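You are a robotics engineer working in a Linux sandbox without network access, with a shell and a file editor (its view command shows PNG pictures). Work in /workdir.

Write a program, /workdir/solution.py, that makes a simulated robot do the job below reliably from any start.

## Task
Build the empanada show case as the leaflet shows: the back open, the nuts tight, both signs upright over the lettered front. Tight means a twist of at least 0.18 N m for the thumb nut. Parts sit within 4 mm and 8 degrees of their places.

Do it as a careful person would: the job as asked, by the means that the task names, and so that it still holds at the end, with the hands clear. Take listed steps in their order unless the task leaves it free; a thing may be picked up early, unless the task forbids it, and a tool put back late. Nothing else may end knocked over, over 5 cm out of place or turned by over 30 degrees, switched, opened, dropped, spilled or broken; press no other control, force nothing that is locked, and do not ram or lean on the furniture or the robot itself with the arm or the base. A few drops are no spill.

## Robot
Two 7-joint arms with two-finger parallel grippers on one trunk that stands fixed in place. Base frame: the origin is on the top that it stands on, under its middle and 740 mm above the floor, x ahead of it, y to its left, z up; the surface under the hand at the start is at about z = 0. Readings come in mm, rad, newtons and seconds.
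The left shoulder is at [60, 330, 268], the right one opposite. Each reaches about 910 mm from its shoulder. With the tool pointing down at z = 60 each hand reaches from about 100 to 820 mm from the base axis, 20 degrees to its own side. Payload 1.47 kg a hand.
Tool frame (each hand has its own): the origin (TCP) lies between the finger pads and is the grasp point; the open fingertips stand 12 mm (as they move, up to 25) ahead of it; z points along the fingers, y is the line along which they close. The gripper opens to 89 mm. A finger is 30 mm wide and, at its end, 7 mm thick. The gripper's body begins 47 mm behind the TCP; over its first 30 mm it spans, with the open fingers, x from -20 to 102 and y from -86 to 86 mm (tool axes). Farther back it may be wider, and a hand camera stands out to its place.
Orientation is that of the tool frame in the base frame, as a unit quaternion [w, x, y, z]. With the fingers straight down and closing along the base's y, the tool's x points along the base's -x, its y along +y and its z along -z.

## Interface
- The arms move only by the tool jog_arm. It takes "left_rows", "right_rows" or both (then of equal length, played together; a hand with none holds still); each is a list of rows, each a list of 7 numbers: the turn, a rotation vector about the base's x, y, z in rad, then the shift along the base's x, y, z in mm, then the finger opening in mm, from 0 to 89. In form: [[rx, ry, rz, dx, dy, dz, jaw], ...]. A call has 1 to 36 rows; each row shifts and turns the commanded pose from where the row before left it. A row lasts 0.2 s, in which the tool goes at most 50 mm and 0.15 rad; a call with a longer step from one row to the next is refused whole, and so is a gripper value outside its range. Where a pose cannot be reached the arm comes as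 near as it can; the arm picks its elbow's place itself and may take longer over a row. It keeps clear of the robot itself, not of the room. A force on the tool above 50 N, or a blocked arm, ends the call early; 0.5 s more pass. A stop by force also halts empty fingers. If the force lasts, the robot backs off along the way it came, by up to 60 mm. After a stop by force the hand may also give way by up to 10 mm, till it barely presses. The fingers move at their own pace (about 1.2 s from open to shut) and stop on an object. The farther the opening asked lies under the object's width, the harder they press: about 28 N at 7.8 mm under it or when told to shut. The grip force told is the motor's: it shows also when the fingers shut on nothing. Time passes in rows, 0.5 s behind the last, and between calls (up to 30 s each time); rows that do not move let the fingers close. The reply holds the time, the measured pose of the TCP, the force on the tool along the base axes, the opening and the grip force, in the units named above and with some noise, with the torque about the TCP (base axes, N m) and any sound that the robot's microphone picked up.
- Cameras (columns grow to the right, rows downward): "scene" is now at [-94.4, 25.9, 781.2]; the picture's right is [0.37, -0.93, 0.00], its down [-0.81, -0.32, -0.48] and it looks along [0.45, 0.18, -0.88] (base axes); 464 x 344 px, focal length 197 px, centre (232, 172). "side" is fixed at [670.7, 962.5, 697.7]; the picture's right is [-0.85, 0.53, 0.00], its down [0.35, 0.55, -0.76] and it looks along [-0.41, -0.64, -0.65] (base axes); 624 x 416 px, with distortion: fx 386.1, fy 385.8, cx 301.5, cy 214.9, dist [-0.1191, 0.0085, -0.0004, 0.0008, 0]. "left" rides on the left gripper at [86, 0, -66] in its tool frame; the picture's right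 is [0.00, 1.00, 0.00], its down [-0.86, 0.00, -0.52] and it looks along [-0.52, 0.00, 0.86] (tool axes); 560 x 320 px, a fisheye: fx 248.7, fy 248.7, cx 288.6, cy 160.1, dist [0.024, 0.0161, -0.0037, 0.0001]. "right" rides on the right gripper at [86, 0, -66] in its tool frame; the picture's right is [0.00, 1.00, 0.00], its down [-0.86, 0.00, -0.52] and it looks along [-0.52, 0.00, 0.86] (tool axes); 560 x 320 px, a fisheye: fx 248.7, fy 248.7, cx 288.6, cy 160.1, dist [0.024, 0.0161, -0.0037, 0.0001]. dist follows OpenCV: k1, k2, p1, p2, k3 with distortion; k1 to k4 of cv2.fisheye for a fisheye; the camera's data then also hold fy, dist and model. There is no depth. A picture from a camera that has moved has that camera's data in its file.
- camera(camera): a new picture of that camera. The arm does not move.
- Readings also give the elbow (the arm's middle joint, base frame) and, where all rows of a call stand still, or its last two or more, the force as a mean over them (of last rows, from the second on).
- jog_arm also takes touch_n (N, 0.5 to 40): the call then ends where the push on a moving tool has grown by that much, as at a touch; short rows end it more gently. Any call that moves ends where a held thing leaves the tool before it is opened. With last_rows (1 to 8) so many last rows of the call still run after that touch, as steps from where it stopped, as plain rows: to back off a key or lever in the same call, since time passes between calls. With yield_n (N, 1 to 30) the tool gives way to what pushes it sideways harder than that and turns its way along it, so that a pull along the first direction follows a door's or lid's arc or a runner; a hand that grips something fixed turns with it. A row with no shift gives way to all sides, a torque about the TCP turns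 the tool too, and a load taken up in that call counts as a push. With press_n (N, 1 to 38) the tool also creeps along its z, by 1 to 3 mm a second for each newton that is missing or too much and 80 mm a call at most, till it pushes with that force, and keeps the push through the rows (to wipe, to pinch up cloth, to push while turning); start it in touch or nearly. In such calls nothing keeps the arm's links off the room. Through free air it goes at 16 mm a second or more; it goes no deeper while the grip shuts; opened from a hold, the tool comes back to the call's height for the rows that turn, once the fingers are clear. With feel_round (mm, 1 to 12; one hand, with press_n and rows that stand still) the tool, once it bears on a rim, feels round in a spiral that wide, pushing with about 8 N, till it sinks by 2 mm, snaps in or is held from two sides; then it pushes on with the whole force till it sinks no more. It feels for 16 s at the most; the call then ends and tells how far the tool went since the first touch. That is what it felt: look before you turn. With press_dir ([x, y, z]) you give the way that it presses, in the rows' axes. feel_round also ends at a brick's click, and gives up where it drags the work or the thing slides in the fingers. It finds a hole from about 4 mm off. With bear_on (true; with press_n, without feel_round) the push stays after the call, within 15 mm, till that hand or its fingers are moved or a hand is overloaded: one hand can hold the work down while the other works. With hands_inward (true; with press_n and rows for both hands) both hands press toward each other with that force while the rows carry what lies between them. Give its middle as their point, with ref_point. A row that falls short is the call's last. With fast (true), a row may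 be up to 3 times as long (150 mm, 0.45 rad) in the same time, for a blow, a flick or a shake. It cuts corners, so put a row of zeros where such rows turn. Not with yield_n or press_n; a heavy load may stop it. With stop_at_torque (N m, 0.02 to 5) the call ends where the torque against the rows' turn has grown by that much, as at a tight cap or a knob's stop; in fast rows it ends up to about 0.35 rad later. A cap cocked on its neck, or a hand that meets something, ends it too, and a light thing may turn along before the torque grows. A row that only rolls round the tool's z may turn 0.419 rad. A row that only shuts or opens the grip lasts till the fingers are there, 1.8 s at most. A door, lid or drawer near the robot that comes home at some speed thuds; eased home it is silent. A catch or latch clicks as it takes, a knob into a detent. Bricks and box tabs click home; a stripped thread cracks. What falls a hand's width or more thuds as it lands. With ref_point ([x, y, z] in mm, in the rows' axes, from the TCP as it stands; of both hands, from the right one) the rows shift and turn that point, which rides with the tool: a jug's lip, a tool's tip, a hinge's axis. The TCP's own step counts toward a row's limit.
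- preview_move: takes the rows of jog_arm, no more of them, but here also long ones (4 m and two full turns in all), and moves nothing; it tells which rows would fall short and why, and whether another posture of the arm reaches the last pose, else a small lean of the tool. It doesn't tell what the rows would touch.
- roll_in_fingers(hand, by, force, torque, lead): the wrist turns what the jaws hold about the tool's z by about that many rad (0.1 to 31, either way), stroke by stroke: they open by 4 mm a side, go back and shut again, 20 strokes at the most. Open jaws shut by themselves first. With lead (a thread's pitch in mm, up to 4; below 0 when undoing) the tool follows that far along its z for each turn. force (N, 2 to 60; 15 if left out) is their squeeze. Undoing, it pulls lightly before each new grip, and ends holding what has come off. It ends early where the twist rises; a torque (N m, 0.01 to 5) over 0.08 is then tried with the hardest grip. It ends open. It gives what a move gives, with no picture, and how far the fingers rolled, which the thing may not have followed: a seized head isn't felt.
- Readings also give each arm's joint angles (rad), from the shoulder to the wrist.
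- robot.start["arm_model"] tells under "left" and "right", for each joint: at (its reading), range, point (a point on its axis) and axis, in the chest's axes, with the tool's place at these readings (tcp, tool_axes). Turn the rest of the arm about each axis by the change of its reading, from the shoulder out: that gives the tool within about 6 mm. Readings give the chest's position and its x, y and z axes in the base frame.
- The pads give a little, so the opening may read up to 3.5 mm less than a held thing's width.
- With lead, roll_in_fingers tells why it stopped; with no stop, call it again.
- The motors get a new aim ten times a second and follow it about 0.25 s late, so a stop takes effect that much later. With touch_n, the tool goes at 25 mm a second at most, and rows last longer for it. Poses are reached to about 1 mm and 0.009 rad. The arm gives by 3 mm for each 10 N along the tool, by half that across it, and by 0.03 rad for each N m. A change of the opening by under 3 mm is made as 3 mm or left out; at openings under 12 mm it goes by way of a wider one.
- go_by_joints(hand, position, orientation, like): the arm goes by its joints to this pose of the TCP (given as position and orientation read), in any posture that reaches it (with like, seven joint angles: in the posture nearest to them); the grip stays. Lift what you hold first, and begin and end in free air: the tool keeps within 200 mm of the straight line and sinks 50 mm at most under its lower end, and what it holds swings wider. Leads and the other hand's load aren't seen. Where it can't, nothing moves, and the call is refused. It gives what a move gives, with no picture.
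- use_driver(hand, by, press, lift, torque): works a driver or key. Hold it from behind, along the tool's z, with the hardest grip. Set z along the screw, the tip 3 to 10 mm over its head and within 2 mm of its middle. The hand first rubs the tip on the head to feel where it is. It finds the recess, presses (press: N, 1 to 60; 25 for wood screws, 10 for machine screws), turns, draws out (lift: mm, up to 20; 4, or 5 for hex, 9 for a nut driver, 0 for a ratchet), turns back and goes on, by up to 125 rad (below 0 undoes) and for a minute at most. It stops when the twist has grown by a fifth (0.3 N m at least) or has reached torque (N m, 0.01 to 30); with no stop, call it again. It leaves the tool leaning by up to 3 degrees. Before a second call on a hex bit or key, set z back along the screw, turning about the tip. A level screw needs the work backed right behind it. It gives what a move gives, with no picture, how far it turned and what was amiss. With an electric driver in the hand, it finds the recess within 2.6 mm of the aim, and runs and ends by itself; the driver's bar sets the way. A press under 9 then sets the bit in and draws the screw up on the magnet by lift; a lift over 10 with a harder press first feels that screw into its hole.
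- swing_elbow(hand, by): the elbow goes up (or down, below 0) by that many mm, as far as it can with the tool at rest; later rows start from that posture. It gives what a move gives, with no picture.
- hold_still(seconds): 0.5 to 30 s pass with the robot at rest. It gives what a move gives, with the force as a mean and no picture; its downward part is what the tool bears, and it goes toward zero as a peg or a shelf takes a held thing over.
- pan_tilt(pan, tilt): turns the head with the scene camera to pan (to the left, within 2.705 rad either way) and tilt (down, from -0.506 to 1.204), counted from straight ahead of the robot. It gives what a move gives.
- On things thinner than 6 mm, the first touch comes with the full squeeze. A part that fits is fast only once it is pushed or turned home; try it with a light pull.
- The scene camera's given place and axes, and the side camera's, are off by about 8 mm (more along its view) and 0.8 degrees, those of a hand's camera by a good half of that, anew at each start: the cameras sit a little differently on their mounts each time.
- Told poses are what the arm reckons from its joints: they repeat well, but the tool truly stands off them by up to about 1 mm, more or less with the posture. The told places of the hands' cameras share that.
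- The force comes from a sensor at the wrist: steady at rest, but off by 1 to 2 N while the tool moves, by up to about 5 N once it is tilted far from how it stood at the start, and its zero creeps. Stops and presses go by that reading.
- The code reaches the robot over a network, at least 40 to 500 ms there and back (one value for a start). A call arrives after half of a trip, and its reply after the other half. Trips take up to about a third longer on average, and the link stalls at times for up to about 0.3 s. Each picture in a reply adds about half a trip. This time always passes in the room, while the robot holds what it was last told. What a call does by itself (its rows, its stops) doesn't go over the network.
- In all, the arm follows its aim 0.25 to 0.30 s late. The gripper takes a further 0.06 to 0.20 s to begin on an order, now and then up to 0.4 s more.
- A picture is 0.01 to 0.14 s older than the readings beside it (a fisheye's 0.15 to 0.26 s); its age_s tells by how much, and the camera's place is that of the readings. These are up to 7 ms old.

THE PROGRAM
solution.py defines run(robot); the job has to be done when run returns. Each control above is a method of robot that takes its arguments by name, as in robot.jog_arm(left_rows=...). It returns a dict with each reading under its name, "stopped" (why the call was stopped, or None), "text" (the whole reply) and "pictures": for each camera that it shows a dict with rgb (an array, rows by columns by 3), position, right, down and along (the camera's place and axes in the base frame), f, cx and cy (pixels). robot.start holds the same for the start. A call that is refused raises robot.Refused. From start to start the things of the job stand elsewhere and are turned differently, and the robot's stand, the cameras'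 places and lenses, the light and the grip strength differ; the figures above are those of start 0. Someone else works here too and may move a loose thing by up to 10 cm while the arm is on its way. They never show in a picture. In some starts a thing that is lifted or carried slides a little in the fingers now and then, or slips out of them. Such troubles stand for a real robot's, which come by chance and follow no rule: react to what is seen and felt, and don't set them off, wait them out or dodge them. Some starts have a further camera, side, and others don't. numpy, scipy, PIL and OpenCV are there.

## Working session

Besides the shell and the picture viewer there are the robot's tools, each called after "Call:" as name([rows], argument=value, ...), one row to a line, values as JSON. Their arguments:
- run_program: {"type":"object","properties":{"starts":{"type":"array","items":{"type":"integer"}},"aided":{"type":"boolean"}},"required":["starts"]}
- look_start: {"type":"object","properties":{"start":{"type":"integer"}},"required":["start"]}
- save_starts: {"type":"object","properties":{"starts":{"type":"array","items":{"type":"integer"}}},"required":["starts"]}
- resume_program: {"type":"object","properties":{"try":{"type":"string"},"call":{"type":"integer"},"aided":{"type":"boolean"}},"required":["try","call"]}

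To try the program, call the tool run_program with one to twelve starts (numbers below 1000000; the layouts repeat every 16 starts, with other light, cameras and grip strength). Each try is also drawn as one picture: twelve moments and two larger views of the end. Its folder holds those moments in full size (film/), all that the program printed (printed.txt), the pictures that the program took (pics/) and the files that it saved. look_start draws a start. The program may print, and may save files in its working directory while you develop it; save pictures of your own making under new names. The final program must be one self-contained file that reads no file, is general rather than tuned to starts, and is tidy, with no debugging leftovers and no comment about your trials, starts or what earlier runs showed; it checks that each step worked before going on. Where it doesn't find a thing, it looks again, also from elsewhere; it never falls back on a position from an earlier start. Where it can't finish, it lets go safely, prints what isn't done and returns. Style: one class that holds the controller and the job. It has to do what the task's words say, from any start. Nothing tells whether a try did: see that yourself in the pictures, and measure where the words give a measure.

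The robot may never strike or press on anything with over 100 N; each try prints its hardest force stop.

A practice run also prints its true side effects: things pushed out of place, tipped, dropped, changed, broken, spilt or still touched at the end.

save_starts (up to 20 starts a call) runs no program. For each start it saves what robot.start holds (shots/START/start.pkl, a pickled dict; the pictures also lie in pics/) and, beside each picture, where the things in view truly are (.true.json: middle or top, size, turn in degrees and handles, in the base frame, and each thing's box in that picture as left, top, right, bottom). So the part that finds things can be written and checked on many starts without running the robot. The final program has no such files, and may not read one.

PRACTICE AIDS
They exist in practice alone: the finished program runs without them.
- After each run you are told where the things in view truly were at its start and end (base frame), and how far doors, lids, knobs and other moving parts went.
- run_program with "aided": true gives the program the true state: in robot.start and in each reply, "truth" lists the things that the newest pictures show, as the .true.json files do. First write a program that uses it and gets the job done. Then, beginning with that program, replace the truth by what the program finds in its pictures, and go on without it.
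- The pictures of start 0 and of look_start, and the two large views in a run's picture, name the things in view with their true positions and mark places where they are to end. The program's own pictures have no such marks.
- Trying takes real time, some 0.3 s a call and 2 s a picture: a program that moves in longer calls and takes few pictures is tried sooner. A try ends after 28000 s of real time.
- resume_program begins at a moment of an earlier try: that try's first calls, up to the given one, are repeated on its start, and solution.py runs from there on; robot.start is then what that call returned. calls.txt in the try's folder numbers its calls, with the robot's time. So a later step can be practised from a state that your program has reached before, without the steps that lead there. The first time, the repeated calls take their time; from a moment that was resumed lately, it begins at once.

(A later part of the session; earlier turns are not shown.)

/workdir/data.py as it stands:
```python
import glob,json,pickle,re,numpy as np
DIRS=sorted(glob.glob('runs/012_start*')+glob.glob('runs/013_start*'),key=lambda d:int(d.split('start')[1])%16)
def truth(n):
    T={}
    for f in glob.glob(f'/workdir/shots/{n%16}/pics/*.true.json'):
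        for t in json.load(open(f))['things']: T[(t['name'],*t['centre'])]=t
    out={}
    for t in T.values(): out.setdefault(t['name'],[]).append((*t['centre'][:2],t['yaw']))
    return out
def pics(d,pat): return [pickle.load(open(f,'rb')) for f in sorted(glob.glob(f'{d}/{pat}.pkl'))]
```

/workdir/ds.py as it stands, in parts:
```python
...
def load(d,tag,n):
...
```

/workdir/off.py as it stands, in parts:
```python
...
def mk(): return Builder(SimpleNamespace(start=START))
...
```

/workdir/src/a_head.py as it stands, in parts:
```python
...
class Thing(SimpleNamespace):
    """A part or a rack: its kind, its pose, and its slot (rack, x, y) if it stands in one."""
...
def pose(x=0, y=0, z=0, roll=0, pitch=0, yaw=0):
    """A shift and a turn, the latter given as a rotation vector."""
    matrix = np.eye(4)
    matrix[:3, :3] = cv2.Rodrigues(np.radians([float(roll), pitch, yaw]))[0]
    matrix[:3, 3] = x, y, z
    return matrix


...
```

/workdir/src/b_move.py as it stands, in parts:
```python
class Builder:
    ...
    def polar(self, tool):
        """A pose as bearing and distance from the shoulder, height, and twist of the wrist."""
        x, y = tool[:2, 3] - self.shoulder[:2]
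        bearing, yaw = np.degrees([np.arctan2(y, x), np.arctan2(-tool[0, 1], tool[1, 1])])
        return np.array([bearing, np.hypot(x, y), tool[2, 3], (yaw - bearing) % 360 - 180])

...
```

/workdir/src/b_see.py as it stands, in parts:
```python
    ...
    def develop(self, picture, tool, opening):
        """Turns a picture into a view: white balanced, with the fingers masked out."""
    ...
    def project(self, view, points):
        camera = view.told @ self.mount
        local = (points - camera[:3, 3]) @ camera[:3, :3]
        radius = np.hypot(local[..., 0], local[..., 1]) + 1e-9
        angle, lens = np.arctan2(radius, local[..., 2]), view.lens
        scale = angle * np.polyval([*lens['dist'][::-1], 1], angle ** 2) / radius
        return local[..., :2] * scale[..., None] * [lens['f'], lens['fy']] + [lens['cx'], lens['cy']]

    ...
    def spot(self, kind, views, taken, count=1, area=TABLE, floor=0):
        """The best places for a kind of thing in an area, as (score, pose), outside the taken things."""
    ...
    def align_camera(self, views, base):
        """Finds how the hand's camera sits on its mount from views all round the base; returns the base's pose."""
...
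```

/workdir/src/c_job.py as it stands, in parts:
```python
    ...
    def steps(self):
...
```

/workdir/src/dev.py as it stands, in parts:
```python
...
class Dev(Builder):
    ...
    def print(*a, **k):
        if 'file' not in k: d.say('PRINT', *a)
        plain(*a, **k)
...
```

View /workdir/runs/044_start220/film.png

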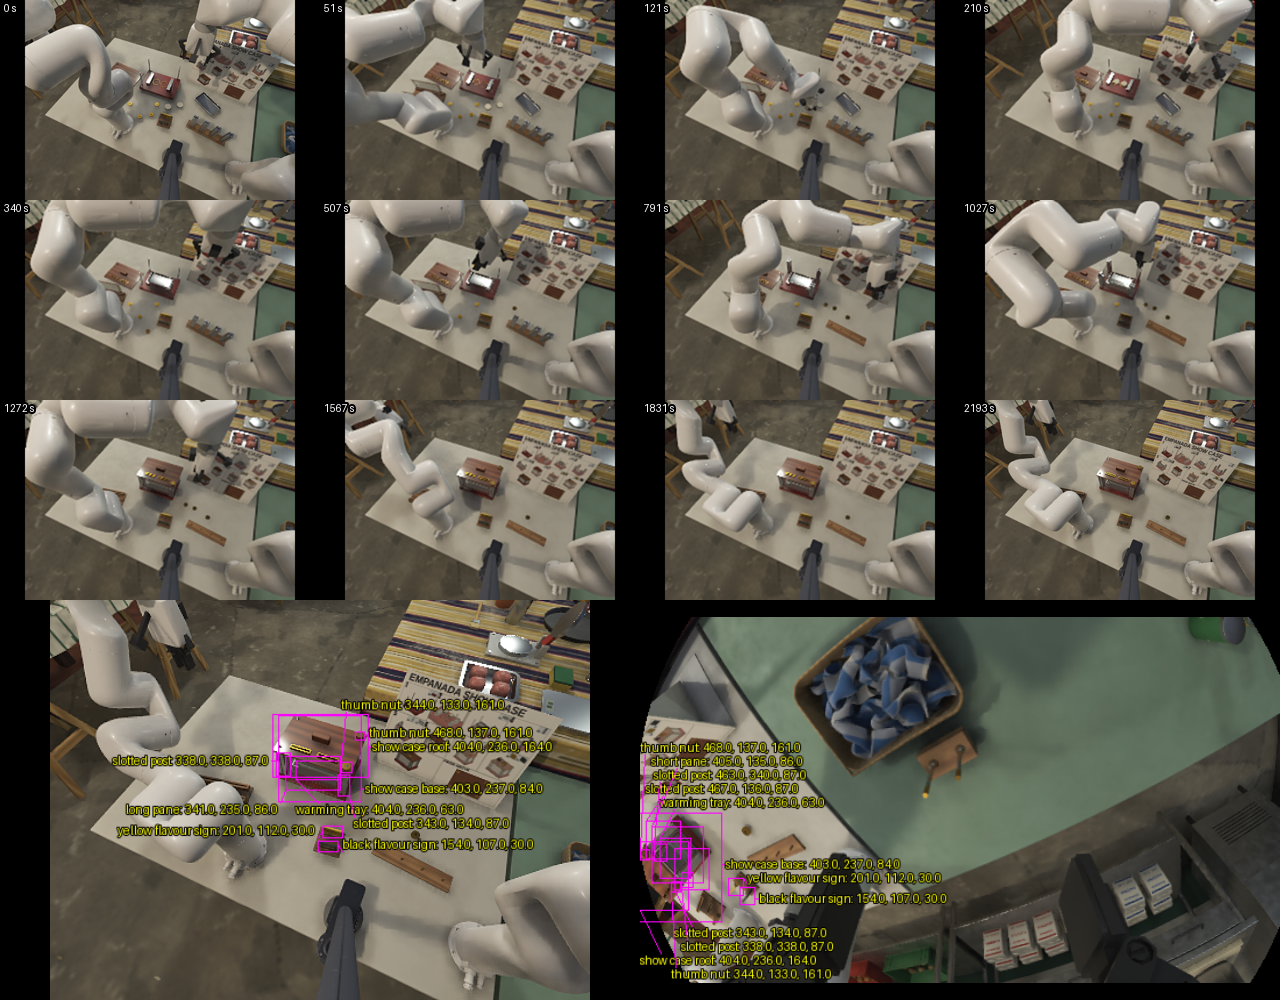

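View /workdir/runs/044_start221/film.png

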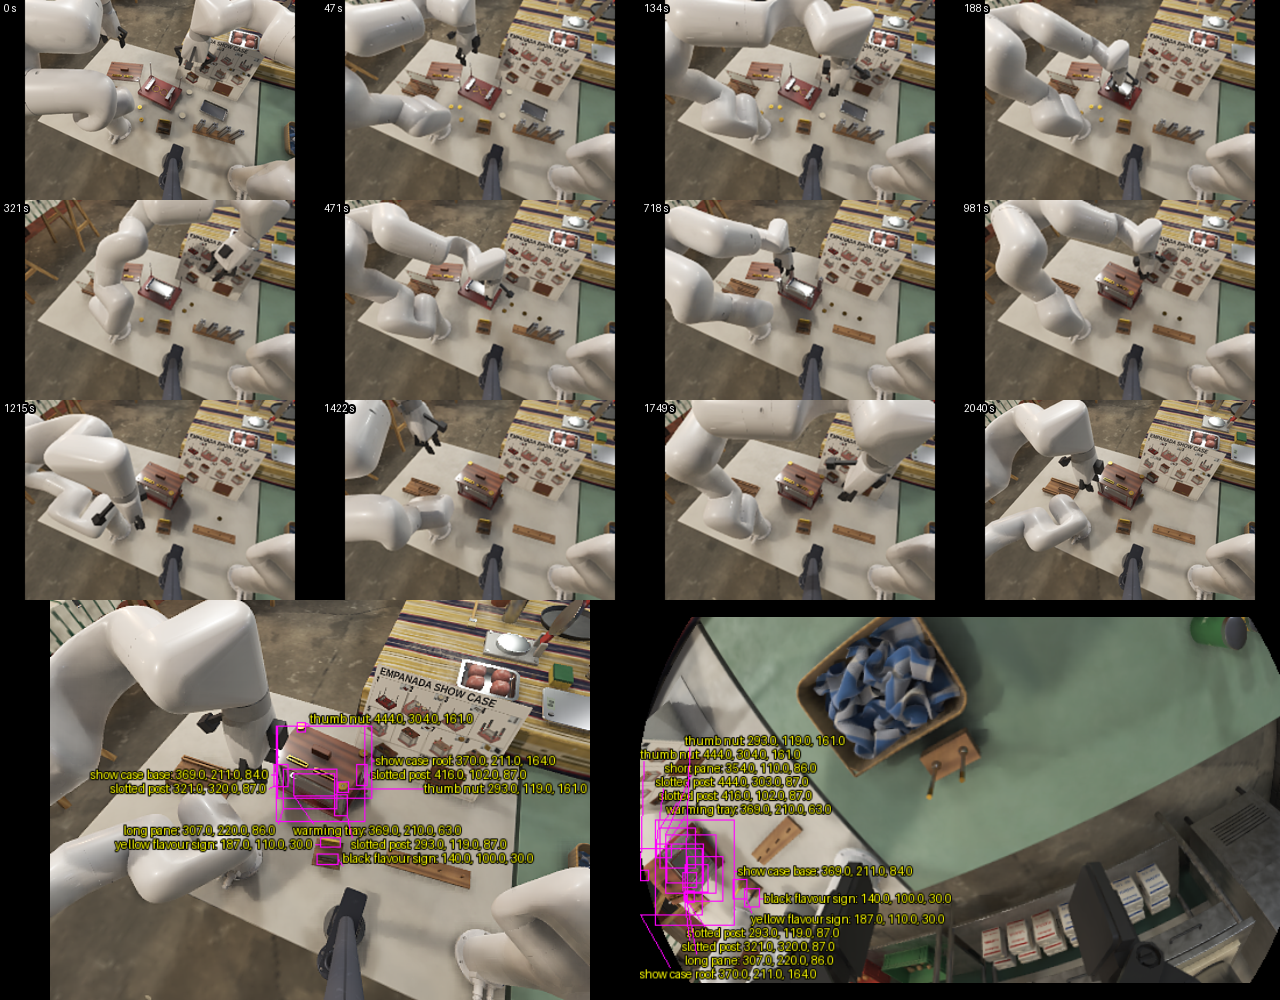

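```bash
cd /workdir; ls runs/044_start220/film runs/044_start221/film; python3 - <<'E'
from off import *
import json
N=pose(86,0,-66); N[:3,:3]=Rotation.from_matrix(np.array([[0,1,0],[-.857,0,-.515],[-.515,0,.857]]).T).as_matrix()
s=mk()
for st,lo,hi in ((220,-22,None),(221,12,75)):
    d=f'runs/044_start{st}/pics/'
    files=sorted((f for f in os.listdir(d) if f.endswith('left.json')),key=lambda f:int(f.split('_')[0]))
    for f in files[lo:hi]:
        p=json.load(open(d+f)); T=pose(*p['position']); T[:3,:3]=Rotation.from_matrix(np.array([p[k] for k in ('right','down','along')]).T).as_matrix()
        t=T@inv(N); print(st,f[:-10],t[:3,3].round(),'z',t[:3,2].round(2),'tw %.0f'%s.polar(t)[3])
E
python3 - <<'E'
for s,a,b in ((221,95,260),):
    L=[l.split() for l in open(f'/workdir/runs/044_start{s}/calls.txt')]
    out=[];prev=0
    for l in L:
        n,t,name=int(l[0]),float(l[1]),l[3]
        if a<n<b and name!='hold_still':
            out.append(f"{n}:{name[:1]}"+(f"{t-prev:.1f}" if name[0] in 'jg' else '@%.0f'%t))
        prev=t
    print(s,' '.join(out))
E
```

```text
runs/044_start220/film:
00_0s.png
01_51s.png
02_121s.png
03_210s.png
04_340s.png
05_507s.png
06_791s.png
07_1027s.png
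08_1272s.png
09_1567s.png
10_1831s.png
11_2193s.png

runs/044_start221/film:
00_0s.png
01_47s.png
02_134s.png
03_188s.png
04_321s.png
05_471s.png
06_718s.png
07_981s.png
08_1215s.png
09_1422s.png
10_1749s.png
11_2040s.png
220 734 [330. -33.  53.] z [ 0.01 -0.   -1.  ] tw -127
220 751 [340. 648. 315.] z [-0.22 -0.83 -0.5 ] tw -154
220 760 [311. 534.  39.] z [-0.22 -0.83 -0.5 ] tw -144
220 781 [316. 609. 315.] z [ 0.06 -0.2  -0.98] tw 58
220 788 [319. 578.  56.] z [ 0.06 -0.21 -0.98] tw 63
220 799 [400. 560. 370.] z [ 0.21  0.   -0.98] tw -34
220 802 [300. 400. 370.] z [-0.   -0.21 -0.98] tw -106
220 805 [400. 300. 370.] z [ 0.21 -0.   -0.98] tw 5
220 808 [300. 199. 370.] z [-0.    0.2  -0.98] tw 119
220 811 [220. -20. 370.] z [ 0.    0.2  -0.98] tw 156
220 814 [ 300. -170.  370.] z [ 0.21  0.   -0.98] tw 65
220 817 [380.  -1. 370.] z [ 0.21 -0.   -0.98] tw 46
220 821 [413. 563. 325.] z [ 0.  0. -1.] tw -144
220 824 [533. 564. 325.] z [-0.  0. -1.] tw -94
220 827 [618. 650. 325.] z [-0.  0. -1.] tw -53
220 830 [527. 734. 325.] z [-0. -0. -1.] tw -20
220 834 [496. 767. 325.] z [-0. -0. -1.] tw 20
220 837 [418. 864. 325.] z [ 0. -0. -1.] tw 53
220 840 [328. 786. 325.] z [ 0. -0. -1.] tw 93
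220 843 [317. 665. 325.] z [ 0.01  0.   -1.  ] tw 145
220 847 [432. 675. 316.] z [ 0.15  0.14 -0.98] tw -180
220 854 [453. 694.  55.] z [ 0.15  0.14 -0.98] tw 179
221 051 [439.  34. 315.] z [-0.  0. -1.] tw -67
221 055 [439.  34.  56.] z [ 0.  0. -1.] tw -67
221 066 [372. 237. 314.] z [-0.    0.01 -1.  ] tw -81
221 069 [372. 237.  80.] z [-0.    0.01 -1.  ] tw -81
221 079 [372. 236. 315.] z [-0.    0.01 -1.  ] tw -81
221 084 [265.  27. 315.] z [ 0.    0.01 -1.  ] tw -19
221 087 [265.  27.  56.] z [ 0.  0. -1.] tw -19
221 098 [364. 181. 314.] z [ 0.  0. -1.] tw -72
221 101 [364. 181.  78.] z [ 0.  0. -1.] tw -72
221 110 [364. 181. 315.] z [ 0.  0. -1.] tw -72
221 115 [ 367. -137.  315.] z [ 0.  0. -1.] tw -41
221 118 [ 367. -137.   61.] z [ 0.  0. -1.] tw -41
221 128 [368. 210. 315.] z [ 0.  0. -1.] tw -76
221 132 [368. 210. 101.] z [ 0.    0.01 -1.  ] tw -76
221 140 [368. 209. 315.] z [ 0.  0. -1.] tw -76
221 145 [240. 220. 315.] z [-0.09  0.36 -0.93] tw 136
221 151 [225. 269.  53.] z [-0.1   0.36 -0.93] tw 125
221 176 [262. 390. 314.] z [-0.31 -0.31 -0.9 ] tw 28
221 182 [221. 347.  53.] z [-0.31 -0.31 -0.9 ] tw 39
221 206 [221. 200. 315.] z [-0.38  0.22 -0.9 ] tw 9
221 212 [168. 229.  53.] z [-0.38  0.22 -0.9 ] tw 13
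221 235 [225. 416. 314.] z [-0.43 -0.25 -0.87] tw 3
221 241 [168. 382.  52.] z [-0.43 -0.25 -0.87] tw 4
221 267 [220. -77. 314.] z [ 0.    0.01 -1.  ] tw -16
221 270 [219. -76. 167.] z [ 0.  0. -1.] tw -17
221 279 [292. 117. 314.] z [-0.  0. -1.] tw -55
221 286 [293. 117. 138.] z [ 0.  0. -1.] tw -56
221 293 [292. 117. 315.] z [ 0.01  0.01 -1.  ] tw -56
221 297 [ 225. -136.  315.] z [-0.  0. -1.] tw -14
221 300 [ 225. -136.  167.] z [-0.    0.01 -1.  ] tw -14
221 310 [415.  99. 315.] z [ 0.  0. -1.] tw -65
221 314 [416.  99. 269.] z [ 0.  0. -1.] tw -65
221 319 [416. 100. 138.] z [-0.  0. -1.] tw -65
221 327 [416.  98. 314.] z [-0.01  0.02 -1.  ] tw -65
221 331 [ 231. -196.  315.] z [-0.  0. -1.] tw -13
221 334 [ 231. -196.  168.] z [-0.  0. -1.] tw -13
221 343 [444. 301. 315.] z [ 0.  0. -1.] tw -94
221 353 [444. 302. 314.] z [ 0.  0. -1.] tw -94
221 357 [ 236. -256.  315.] z [-0.01  0.   -1.  ] tw 78
221 360 [ 236. -257.  168.] z [-0. -0. -1.] tw 80
221 370 [322. 320. 314.] z [ 0. -0. -1.] tw 84
221 379 [322. 319. 315.] z [ 0. -0. -1.] tw 84
221 384 [287. 580. 315.] z [-0. -0. -1.] tw 44
221 387 [287. 581. 166.] z [-0. -0. -1.] tw 44
221 397 [307. 218. 315.] z [-0.  0. -1.] tw 106
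221 420 [377. 208. 315.] z [-0.01  0.   -1.  ] tw 13
221 424 [244. 534. 315.] z [-0. -0. -1.] tw 43
221 427 [243. 533. 167.] z [-0. -0. -1.] tw 44
221 437 [382. 310. 316.] z [-0.  0. -1.] tw -4
221 460 [373. 241. 315.] z [ 0.    0.01 -1.  ] tw -82
221 464 [196. 623. 315.] z [-0.   -0.01 -1.  ] tw 26
221 467 [198. 623. 166.] z [-0. -0. -1.] tw 27
221 476 [354. 109. 315.] z [ 0. -0. -1.] tw 29
221 499 [364. 179. 315.] z [-0.   -0.01 -1.  ] tw 108
221 503 [448. 512. 315.] z [ 0.  0. -1.] tw 80
221 506 [448. 514.  74.] z [ 0.  0. -1.] tw 80
221 516 [373. 210. 315.] z [-0. -0. -1.] tw 103
221 519 [373. 211. 219.] z [-0.  0. -1.] tw 103
221 528 [373. 209. 315.] z [ 0.    0.01 -1.  ] tw 103
221 533 [300.  27. 316.] z [-0.  0. -1.] tw -38
221 536 [301.  25.  54.] z [-0.  0. -1.] tw -38
221 545 [295. 117. 316.] z [-0.  0. -1.] tw -41
221 548 [293. 118. 211.] z [-0.  0. -1.] tw -41
221 97:c@168 98:j2.9 100:c@172 101:j0.9 102:j2.5 103:j1.9 104:j1.7 105:j2.1 106:j3.2 107:p@184 109:c@186 110:j1.9 112:c@189 113:j1.0 114:j3.6 115:j1.2 116:j1.0 117:j1.9 119:c@199 120:g19.1 121:p@218 123:c@219 124:j1.3 125:j1.2 126:j1.1 127:j0.8 129:c@225 130:j0.9 131:j1.6 132:j2.0 133:j1.4 134:j2.0 135:j13.8 136:j1.6 137:j1.6 138:p@250 139:j1.0 140:j1.1 141:j1.0 142:j0.8 143:j3.3 144:j1.5 145:j1.0 146:j2.2 147:g17.9 148:p@280 150:c@281 151:j1.3 152:j1.2 153:j1.0 154:j0.8 156:c@287 157:j1.0 158:j1.6 159:j1.5 160:j1.4 161:j2.1 162:j11.1 163:j2.1 164:j2.0 165:p@310 166:j1.1 167:j1.0 168:j1.0 169:j0.8 170:j3.3 171:j1.7 172:j1.0 173:j2.0 174:g16.6 175:p@338 177:c@339 178:j1.3 179:j1.2 180:j1.0 181:j0.8 183:c@345 184:j0.9 185:j1.6 186:j1.6 187:j1.5 188:j2.1 189:j12.4 190:j2.1 191:j2.0 192:p@369 193:j1.0 194:j1.0 195:j1.0 196:j1.0 197:j3.4 198:j1.3 199:j1.2 200:j2.0 201:g15.6 202:p@397 204:c@398 205:j1.3 206:j1.2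 207:j1.0 208:j0.8 210:c@404 211:j1.0 212:j1.6 213:j1.9 214:j1.4 215:j2.1 216:j9.4 217:j2.6 218:j2.6 219:p@426 220:j1.0 221:j1.0 222:s@430 223:j1.0 224:s@432 225:j0.8 226:j3.3 227:j1.5 228:j1.2 229:j2.1 230:j0.9 231:g4.0 232:p@446 234:c@447 235:j1.4 237:c@450 238:j0.8 239:j3.1 240:j1.4 241:j1.6 242:j1.8 243:j2.6 244:p@461 246:c@462 247:j0.9 248:j2.3 249:j5.2 250:j2.0 252:c@474 253:j0.9 254:j2.2 255:j1.3 256:j1.0 257:j1.4 259:c@482
```

```bash
cd /workdir; python3 - <<'E'
from off import *
import json
N=pose(86,0,-66); N[:3,:3]=Rotation.from_matrix(np.array([[0,1,0],[-.857,0,-.515],[-.515,0,.857]]).T).as_matrix()
s=mk()
d=f'runs/044_start221/pics/'
files=sorted((f for f in os.listdir(d) if f.endswith('left.json')),key=lambda f:int(f.split('_')[0]))
for f in files[75:135]:
    p=json.load(open(d+f)); T=pose(*p['position']); T[:3,:3]=Rotation.from_matrix(np.array([p[k] for k in ('right','down','along')]).T).as_matrix()
    t=T@inv(N); print(f[:-10],t[:3,3].round(),'tw %.0f'%s.polar(t)[3],end=' | ')
L=[l.split() for l in open(f'/workdir/runs/044_start221/calls.txt')]
out=[];prev=0
for l in L:
    n,t,name=int(l[0]),float(l[1]),l[3]
    if 590<n<700 and name!='hold_still':
        out.append(f"{n}:{name[:1]}"+(f"{t-prev:.1f}" if name[0] in 'jg' else '@%.0f'%t))
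    prev=t
print('\n',' '.join(out))
ims=[cv2.resize(cv2.imread('runs/044_start221/film/'+f),None,fx=1.5,fy=1.5) for f in ('07_981s.png','08_1215s.png','09_1422s.png','11_2040s.png')]
print(ims[0].shape)
cv2.imwrite('o1.png',np.vstack([np.hstack(ims[:2]),np.hstack(ims[2:])]))
E
```

```text
552 [294. 117. 194.] tw -41 | 578 [293. 118. 314.] tw 121 | 582 [360.  -3. 315.] tw -12 | 585 [359.  -4.  53.] tw -12 | 594 [416.  99. 315.] tw -20 | 597 [415. 100. 209.] tw -20 | 601 [414. 100. 195.] tw -20 | 604 [414. 100. 195.] tw -20 | 656 [416. 100. 314.] tw -76 | 660 [330. -91. 315.] tw -78 | 663 [329. -92.  53.] tw -78 | 673 [400. 559. 370.] tw -34 | 676 [299. 400. 370.] tw -106 | 679 [400. 299. 369.] tw 5 | 682 [300. 199. 370.] tw 119 | 686 [220. -20. 369.] tw 156 | 689 [ 300. -171.  369.] tw 65 | 692 [381.  -1. 370.] tw 46 | 696 [285. 128. 325.] tw -141 | 699 [326.  15. 325.] tw -89 | 702 [433. -38. 325.] tw -50 | 705 [548.  -2. 325.] tw -16 | 708 [605. 104. 325.] tw 16 | 711 [572. 220. 325.] tw 50 | 714 [469. 281. 325.] tw 89 | 717 [352. 252. 325.] tw 141 | 722 [ 60. 187. 325.] tw -124 | 725 [133.  87. 325.] tw -97 | 728 [127.   8. 325.] tw -48 | 731 [213. -63. 325.] tw -14 | 734 [318.  -4. 325.] tw 14 | 737 [352. 112. 325.] tw 42 | 740 [297. 218. 325.] tw 75 | 743 [183. 256. 325.] tw 125 | 747 [ 330. -181.  315.] tw 122 | 750 [ 330. -180.   53.] tw 122 | 759 [445. 302. 315.] tw 131 | 762 [445. 302. 210.] tw 131 | 766 [446. 302. 194.] tw 131 | 769 [446. 302. 194.] tw 131 | 826 [444. 304. 315.] tw 137 | 829 [400. 559. 370.] tw -34 | 833 [300. 399. 370.] tw -106 | 836 [400. 299. 370.] tw 5 | 839 [300. 200. 370.] tw 119 | 842 [220. -21. 370.] tw 156 | 845 [ 300. -170.  370.] tw 64 | 848 [380.  -2. 370.] tw 46 | 852 [ 61. 186. 324.] tw -124 | 855 [134.  86. 325.] tw -97 | 858 [128.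   7. 325.] tw -48 | 861 [215. -63. 325.] tw -14 | 864 [319.  -3. 325.] tw 14 | 867 [353. 112. 324.] tw 43 | 870 [297. 218. 324.] tw 75 | 873 [183. 256. 325.] tw 125 | 878 [400. 560. 370.] tw -34 | 881 [299. 399. 370.] tw -106 | 884 [400. 299. 370.] tw 5 | 887 [300. 200. 370.] tw 119 | 
 591:j1.9 592:j3.6 593:j1.8 594:j3.8 595:j2.2 596:j3.6 597:j1.8 598:j3.7 599:j1.0 600:j2.6 601:j5.9 602:j1.2 603:j1.2 604:j1.4 606:c@1109 607:g3.0 608:p@1112 610:c@1113 611:j2.9 613:c@1117 614:j0.9 615:j1.7 616:j1.9 617:j2.2 618:j2.0 619:j2.5 620:j1.3 621:g2.2 623:c@1133 624:g2.4 626:c@1137 627:g3.3 629:c@1141 630:g3.3 632:c@1146 633:g1.7 635:c@1149 636:g2.6 638:c@1152 639:g2.2 641:c@1156 642:j7.7 643:g4.6 645:c@1169 646:g2.0 648:c@1172 649:g1.7 651:c@1175 652:g1.7 654:c@1178 655:g1.6 657:c@1181 658:g1.6 660:c@1184 661:g1.8 663:c@1187 664:g2.0 666:c@1190 667:j18.7 668:g6.0 670:c@1216 671:g1.5 673:c@1219 674:g1.9 676:c@1222 677:g1.6 679:c@1225 680:g1.5 682:c@1228 683:g1.7 685:c@1230 686:g1.6 688:c@1233 689:g2.0 691:c@1236 692:g9.8 693:p@1246 695:c@1248 696:j2.1 698:c@1251 699:j0.9
(600, 960, 3)
```

View /workdir/o1.png

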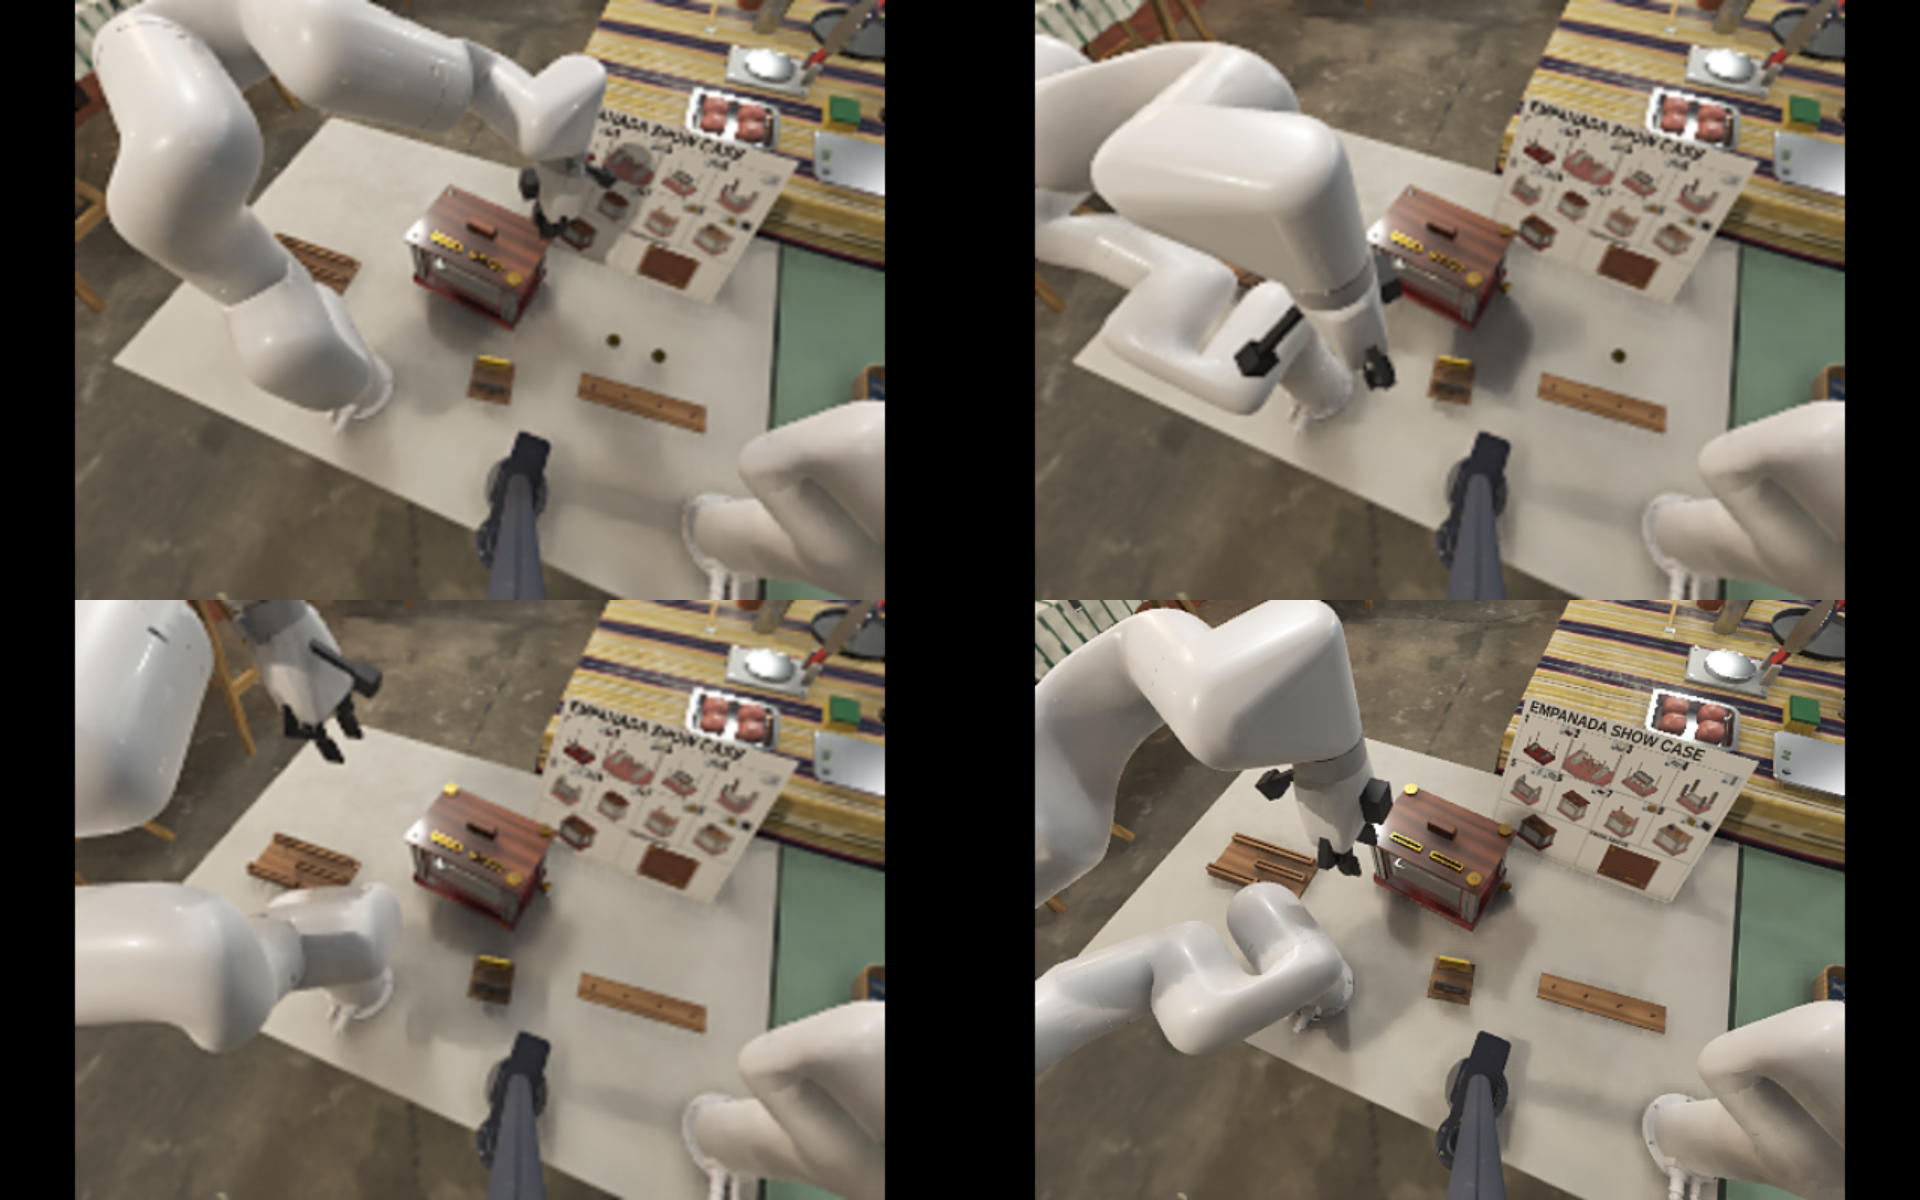

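```bash
cd /workdir; cat > rp.py <<'E'
from off import *
import json
N=pose(86,0,-66); N[:3,:3]=Rotation.from_matrix(np.array([[0,1,0],[-.857,0,-.515],[-.515,0,.857]]).T).as_matrix()
class Rep:
    def __init__(r,run):
        r.d=f'/workdir/runs/{run}/pics/'; r.s=s=mk()
        r.nums=sorted(int(f.split('_')[0]) for f in os.listdir(r.d) if f.endswith('left.json'))
        cache=f'/tmp/cal_{run}.pkl'
        if os.path.exists(cache): s.mount,s.case,s.white=pickle.load(open(cache,'rb'))
        else:
            views=[r.view(n) for n in r.nums[1:12]]
            score,base=s.spot('base',views[:7],[])[0]
            base=base@pose(yaw=180*(base[:2,1]@base[:2,3]<0)); s.case=s.align_camera(views,base)
            pickle.dump((s.mount,s.case,s.white),open(cache,'wb'))
    def view(r,n,w=88.8):
        p=json.load(open(r.d+'%03d_left.json'%n)); p['rgb']=cv2.imread(r.d+'%03d_left.png'%n)[:,:,::-1]
        T=pose(*p['position']); T[:3,:3]=Rotation.from_matrix(np.array([p[k] for k in ('right','down','along')]).T).as_matrix()
        return r.s.develop(p,T@inv(N),w)
    def views(r,a,b): return [r.view(n) for n in r.nums if a<=n<=b]
    def build(r,k): r.s.built=[Thing(kind,place) for kind,place,_ in list(r.s.steps())[:k]]
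E
cat > t1.py <<'E'
from rp import *
r=Rep('044_start221'); s=r.s; r.build(13)
V=r.views(673,692)+r.views(696,717)
tiles=[]
for v in V:
    px=s.project(v,np.array([[360.,75,10]]))[0]
    im=cv2.getRectSubPix(np.clip(v.rgb*1.4,0,255).astype(np.uint8),(80,80),tuple(map(float,px)))
    tiles.append(cv2.resize(im,None,fx=3,fy=3,interpolation=cv2.INTER_CUBIC))
tiles+= [tiles[0]*0]*(15-len(tiles))
cv2.imwrite('o1.png',np.vstack([np.hstack(tiles[k:k+5]) for k in (0,5,10)])[:,:,::-1])
E
python3 t1.py; grep -n "def rummage" -B1 -A60 src/b_see.py; grep -n "^def bulk" -A22 src/a_head.py; grep -n "def tints" -A25 src/*.py
```

```text
106-
107:    def rummage(self, kind, views, area, count, spacing):
108-        """The best poses for one more thing of a kind that may lie in any way in an area."""
109-        if kind == 'tea light':  # it has the table's colour, but its rim shows
110-            guesses = [guess for floor in range(0, LEDGE + 12, 7) for guess in self.spot(kind, views, self.fellows(kind), 2, area, floor)]
111-        else:
112-            guesses = self.match_cloud(kind, views, area)
113-        found = []
114-        for _, where in sorted(guesses, key=lambda guess: -guess[0]):
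115-            if len(found) < count and all(norm((middle(kind, where) - middle(kind, other))[:3, 3]) > spacing for other in found):
116-                found.append(where)
117-        return found
118-
119-    def match_cloud(self, kind, views, area):
120-        """Poses at which the views agree on the tint of a thing, as (score, pose): drawn at random, then bettered."""
121-        tint, inside, around = cloud(kind)
122-        cell, floor, chance = 3, -15, np.random.default_rng(0)
123-        plan = np.dstack(np.meshgrid(*(np.arange(low, high, cell) for low, high in zip(*area)), indexing='ij'))
124-        space = np.dstack([np.float32(self.chart(views, [tint], plan, height, 1.0)[tint]) for height in range(floor, 280, cell)])
125-        origin = np.r_[area[0], floor]
126-        space = np.pad(gaussian_filter(space ** 2, 0.8), (0, 1))
127-        cells = np.argwhere(space > 0.03)
128-        if not len(cells):
129-            return []
130-        places = np.float32(origin + cell * cells)
131-        known = (self.gaps(places, self.things()) < 0) | (self.gaps(places, self.fellows(kind)) < 7) | (self.berth(places) < 0)
132-        spaces = np.array([space, space])  # for the points inside and around
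133-        spaces[0][tuple(cells[known].T)] = -0.1
134-        points, layer = np.vstack([inside, around]) / cell, np.repeat([0, 1], [len(inside), len(around)])
135-        weights = np.array([1 / len(inside), -1 / len(around)])[layer]
136-
137-        def rate(middles, turnings):
138-            axes = turnings.as_matrix()
139-            index = np.clip(np.round(middles[:, :, None] + axes @ points.T), -1, np.array(space.shape)[:, None] - 1)
140-            foot = floor + cell * middles[:, 2] - abs(axes[:, 2]) @ halves(kind)
141-            return spaces[(layer, *index.astype(int).transpose(1, 0, 2))] @ weights + np.minimum(foot + 2, 0) / 100
142-
143-        odds = np.float64(space[tuple(cells.T)]) ** 2 * ~known + 1e-9
144-        turnings = Rotation.random(60000, random_state=0)
145-        middles = chance.choice(cells, 60000, p=odds / odds.sum()) - turnings.apply(chance.choice(inside, 60000) / cell)
146-        scores = np.concatenate([rate(middles[k:k + 3000], turnings[k:k + 3000]) for k in range(0, 60000, 3000)])
147-        for keep in np.geomspace(3000, 300, 60 if kind in ROUND else 300).astype(int):
148-            best = np.argsort(-scores)[:keep]
149-            middles, turnings, scores = middles[best], turnings[best], scores[best]
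150-            step = np.exp(chance.uniform(-1.5, 1.5, (keep, 1)))
151-            shifted = middles + step * chance.normal(0, 0.6, (keep, 3))
152-            turned = turnings * Rotation.from_rotvec(step * chance.normal(0, 0.05, (keep, 3)))
153-            rated = rate(shifted, turned)
154-            gain = rated > scores
155-            middles[gain], turnings[gain], scores[gain] = shifted[gain], turned[gain], rated[gain]
156-        return [(score, pose(*origin + cell * centre, *turn) @ pose(z=-halves(kind)[2]))
157-                for score, centre, turn in zip(scores, middles, turnings.as_rotvec(degrees=True))]
158-
159-    # ---------------------------------------------------------------- fitting edges
160-
161-    def probe(self, view, parts, where, reach):
162-        """The edges of a thing in a view, with the contrast found along each one's normal.
163-
164-        The thing is given by its kind, or as a list of (kind, pose) of its parts.
165-        """
166-        eye = (view.told @ self.mount)[:3, 3]
167-        edges = np.vstack([moved(place, outline(kind, at(inv(where @ place), eye), slant(where) > 20))
190:def bulk(kind):
191-    """Upright boxes that hold a thing: rows of x, y, half length, half width and height."""
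192-    boxes = [(0, 0, *SIZE[kind])]
193-    if kind == 'base':
194-        boxes += [(x, y, 3, 3, ROD_TOP) for x, y in RODS] + [(x, 0, 12, 48, LEDGE + 9) for x in (-70, 70)]
195-    if kind == 'roof':
196-        boxes += [(0, HANDLE, 28, 10, 34)] + [(x, y, 32, 7, 19) for x, y in HOLDERS.values()]
197-    if kind == 'tray':
198-        boxes = [(0, 0, 75, 42.5, 2)] + [box for k in (1, -1) for box in ((71 * k, 0, 4, 42.5, 20), (0, 38.5 * k, 75, 4, 20))]
199-    for part, x, y in RACKS.get(kind, []):
200-        boxes += [(x, y, 3, 3, 26) if part == 'post' else (x, y, SIZE[part][0] + 7, 9, 26 if part in PANES else 20)]
201-    return boxes
202-
203-
204-def corners(kind):
205-    """The corners of a thing, about its middle."""
206-    return halves(kind) * list(itertools.product((-1, 1), repeat=3))
207-
208-
209-def rested(kind, where, slack):
210-    """A pose made level and put on the table, where that raises or lowers no corner by more than the slack."""
211-    centre = middle(kind, where)
212-    axis = abs(centre[2, :3]).argmax()
src/b_see.py:41:    def tints(view):
src/b_see.py-42-        """How much each pixel looks like each of the things' colours, from 0 to 1."""
src/b_see.py-43-        if view.tints is None:
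src/b_see.py-44-            r, g, b = np.log(cv2.GaussianBlur(view.rgb, (0, 0), 0.7) + 10).transpose(2, 0, 1)
src/b_see.py-45-            warm, hue, light = ramp(r - b, 0.14, 0.34), r - 2 * g + b, np.exp(g) / 170
src/b_see.py-46-            red, yellow = ramp(hue, 0.4, 0.6), ramp(r - b, 0.08, 0.25) * ramp(hue, -0.08, -0.25)
src/b_see.py-47-            lines = cv2.Canny(np.uint8(np.clip(70 * g - 150, 0, 255)), 12, 20, L2gradient=True) * view.free / np.float32(255)
src/b_see.py-48-            streak = cv2.morphologyEx(r - g, cv2.MORPH_TOPHAT, np.ones((7, 7)))
src/b_see.py-49-            view.tints = {'warm': warm, 'red': red, 'yellow': yellow, 'wood': warm * (1 - red) * (1 - yellow), 'ring': g,
src/b_see.py-50-                          'dark': (1 - warm) * ramp(light, 0.75, 0.5), 'black': (1 - warm) * ramp(light, 0.55, 0.35),
src/b_see.py-51-                          'cream': ramp(g - b, 0, 0.05), 'trim': ramp(streak, 0.015, 0.09) * ramp(hue, -0.01, 0.08),
src/b_see.py-52-                          'ribbed': ramp(cv2.GaussianBlur(lines, (0, 0), 3), 0.15, 0.25) * ramp(r - b, 0.5, 0.3)}
src/b_see.py-53-        return view.tints
src/b_see.py-54-
src/b_see.py-55-    # ---------------------------------------------------------------- finding things roughly
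src/b_see.py-56-
src/b_see.py-57-    def chart(self, views, names, plan, height, weight=0.05):
src/b_see.py-58-        """Tints on a level plane, averaged over the views that show each spot."""
src/b_see.py-59-        points = np.dstack([plan, np.full(plan.shape[:2], height)])
src/b_see.py-60-        totals = dict.fromkeys(names, 0)
src/b_see.py-61-        for view in views:
src/b_see.py-62-            pixels, sight = self.project(view, points), view.told[:3, 3] - points
src/b_see.py-63-            seen = self.sample(view.free, pixels) * sight[..., 2] ** 2 / (sight ** 2).sum(2)
src/b_see.py-64-            weight += seen
src/b_see.py-65-            for name in names:
src/b_see.py-66-                value = self.sample(self.tints(view)[name], pixels)
```

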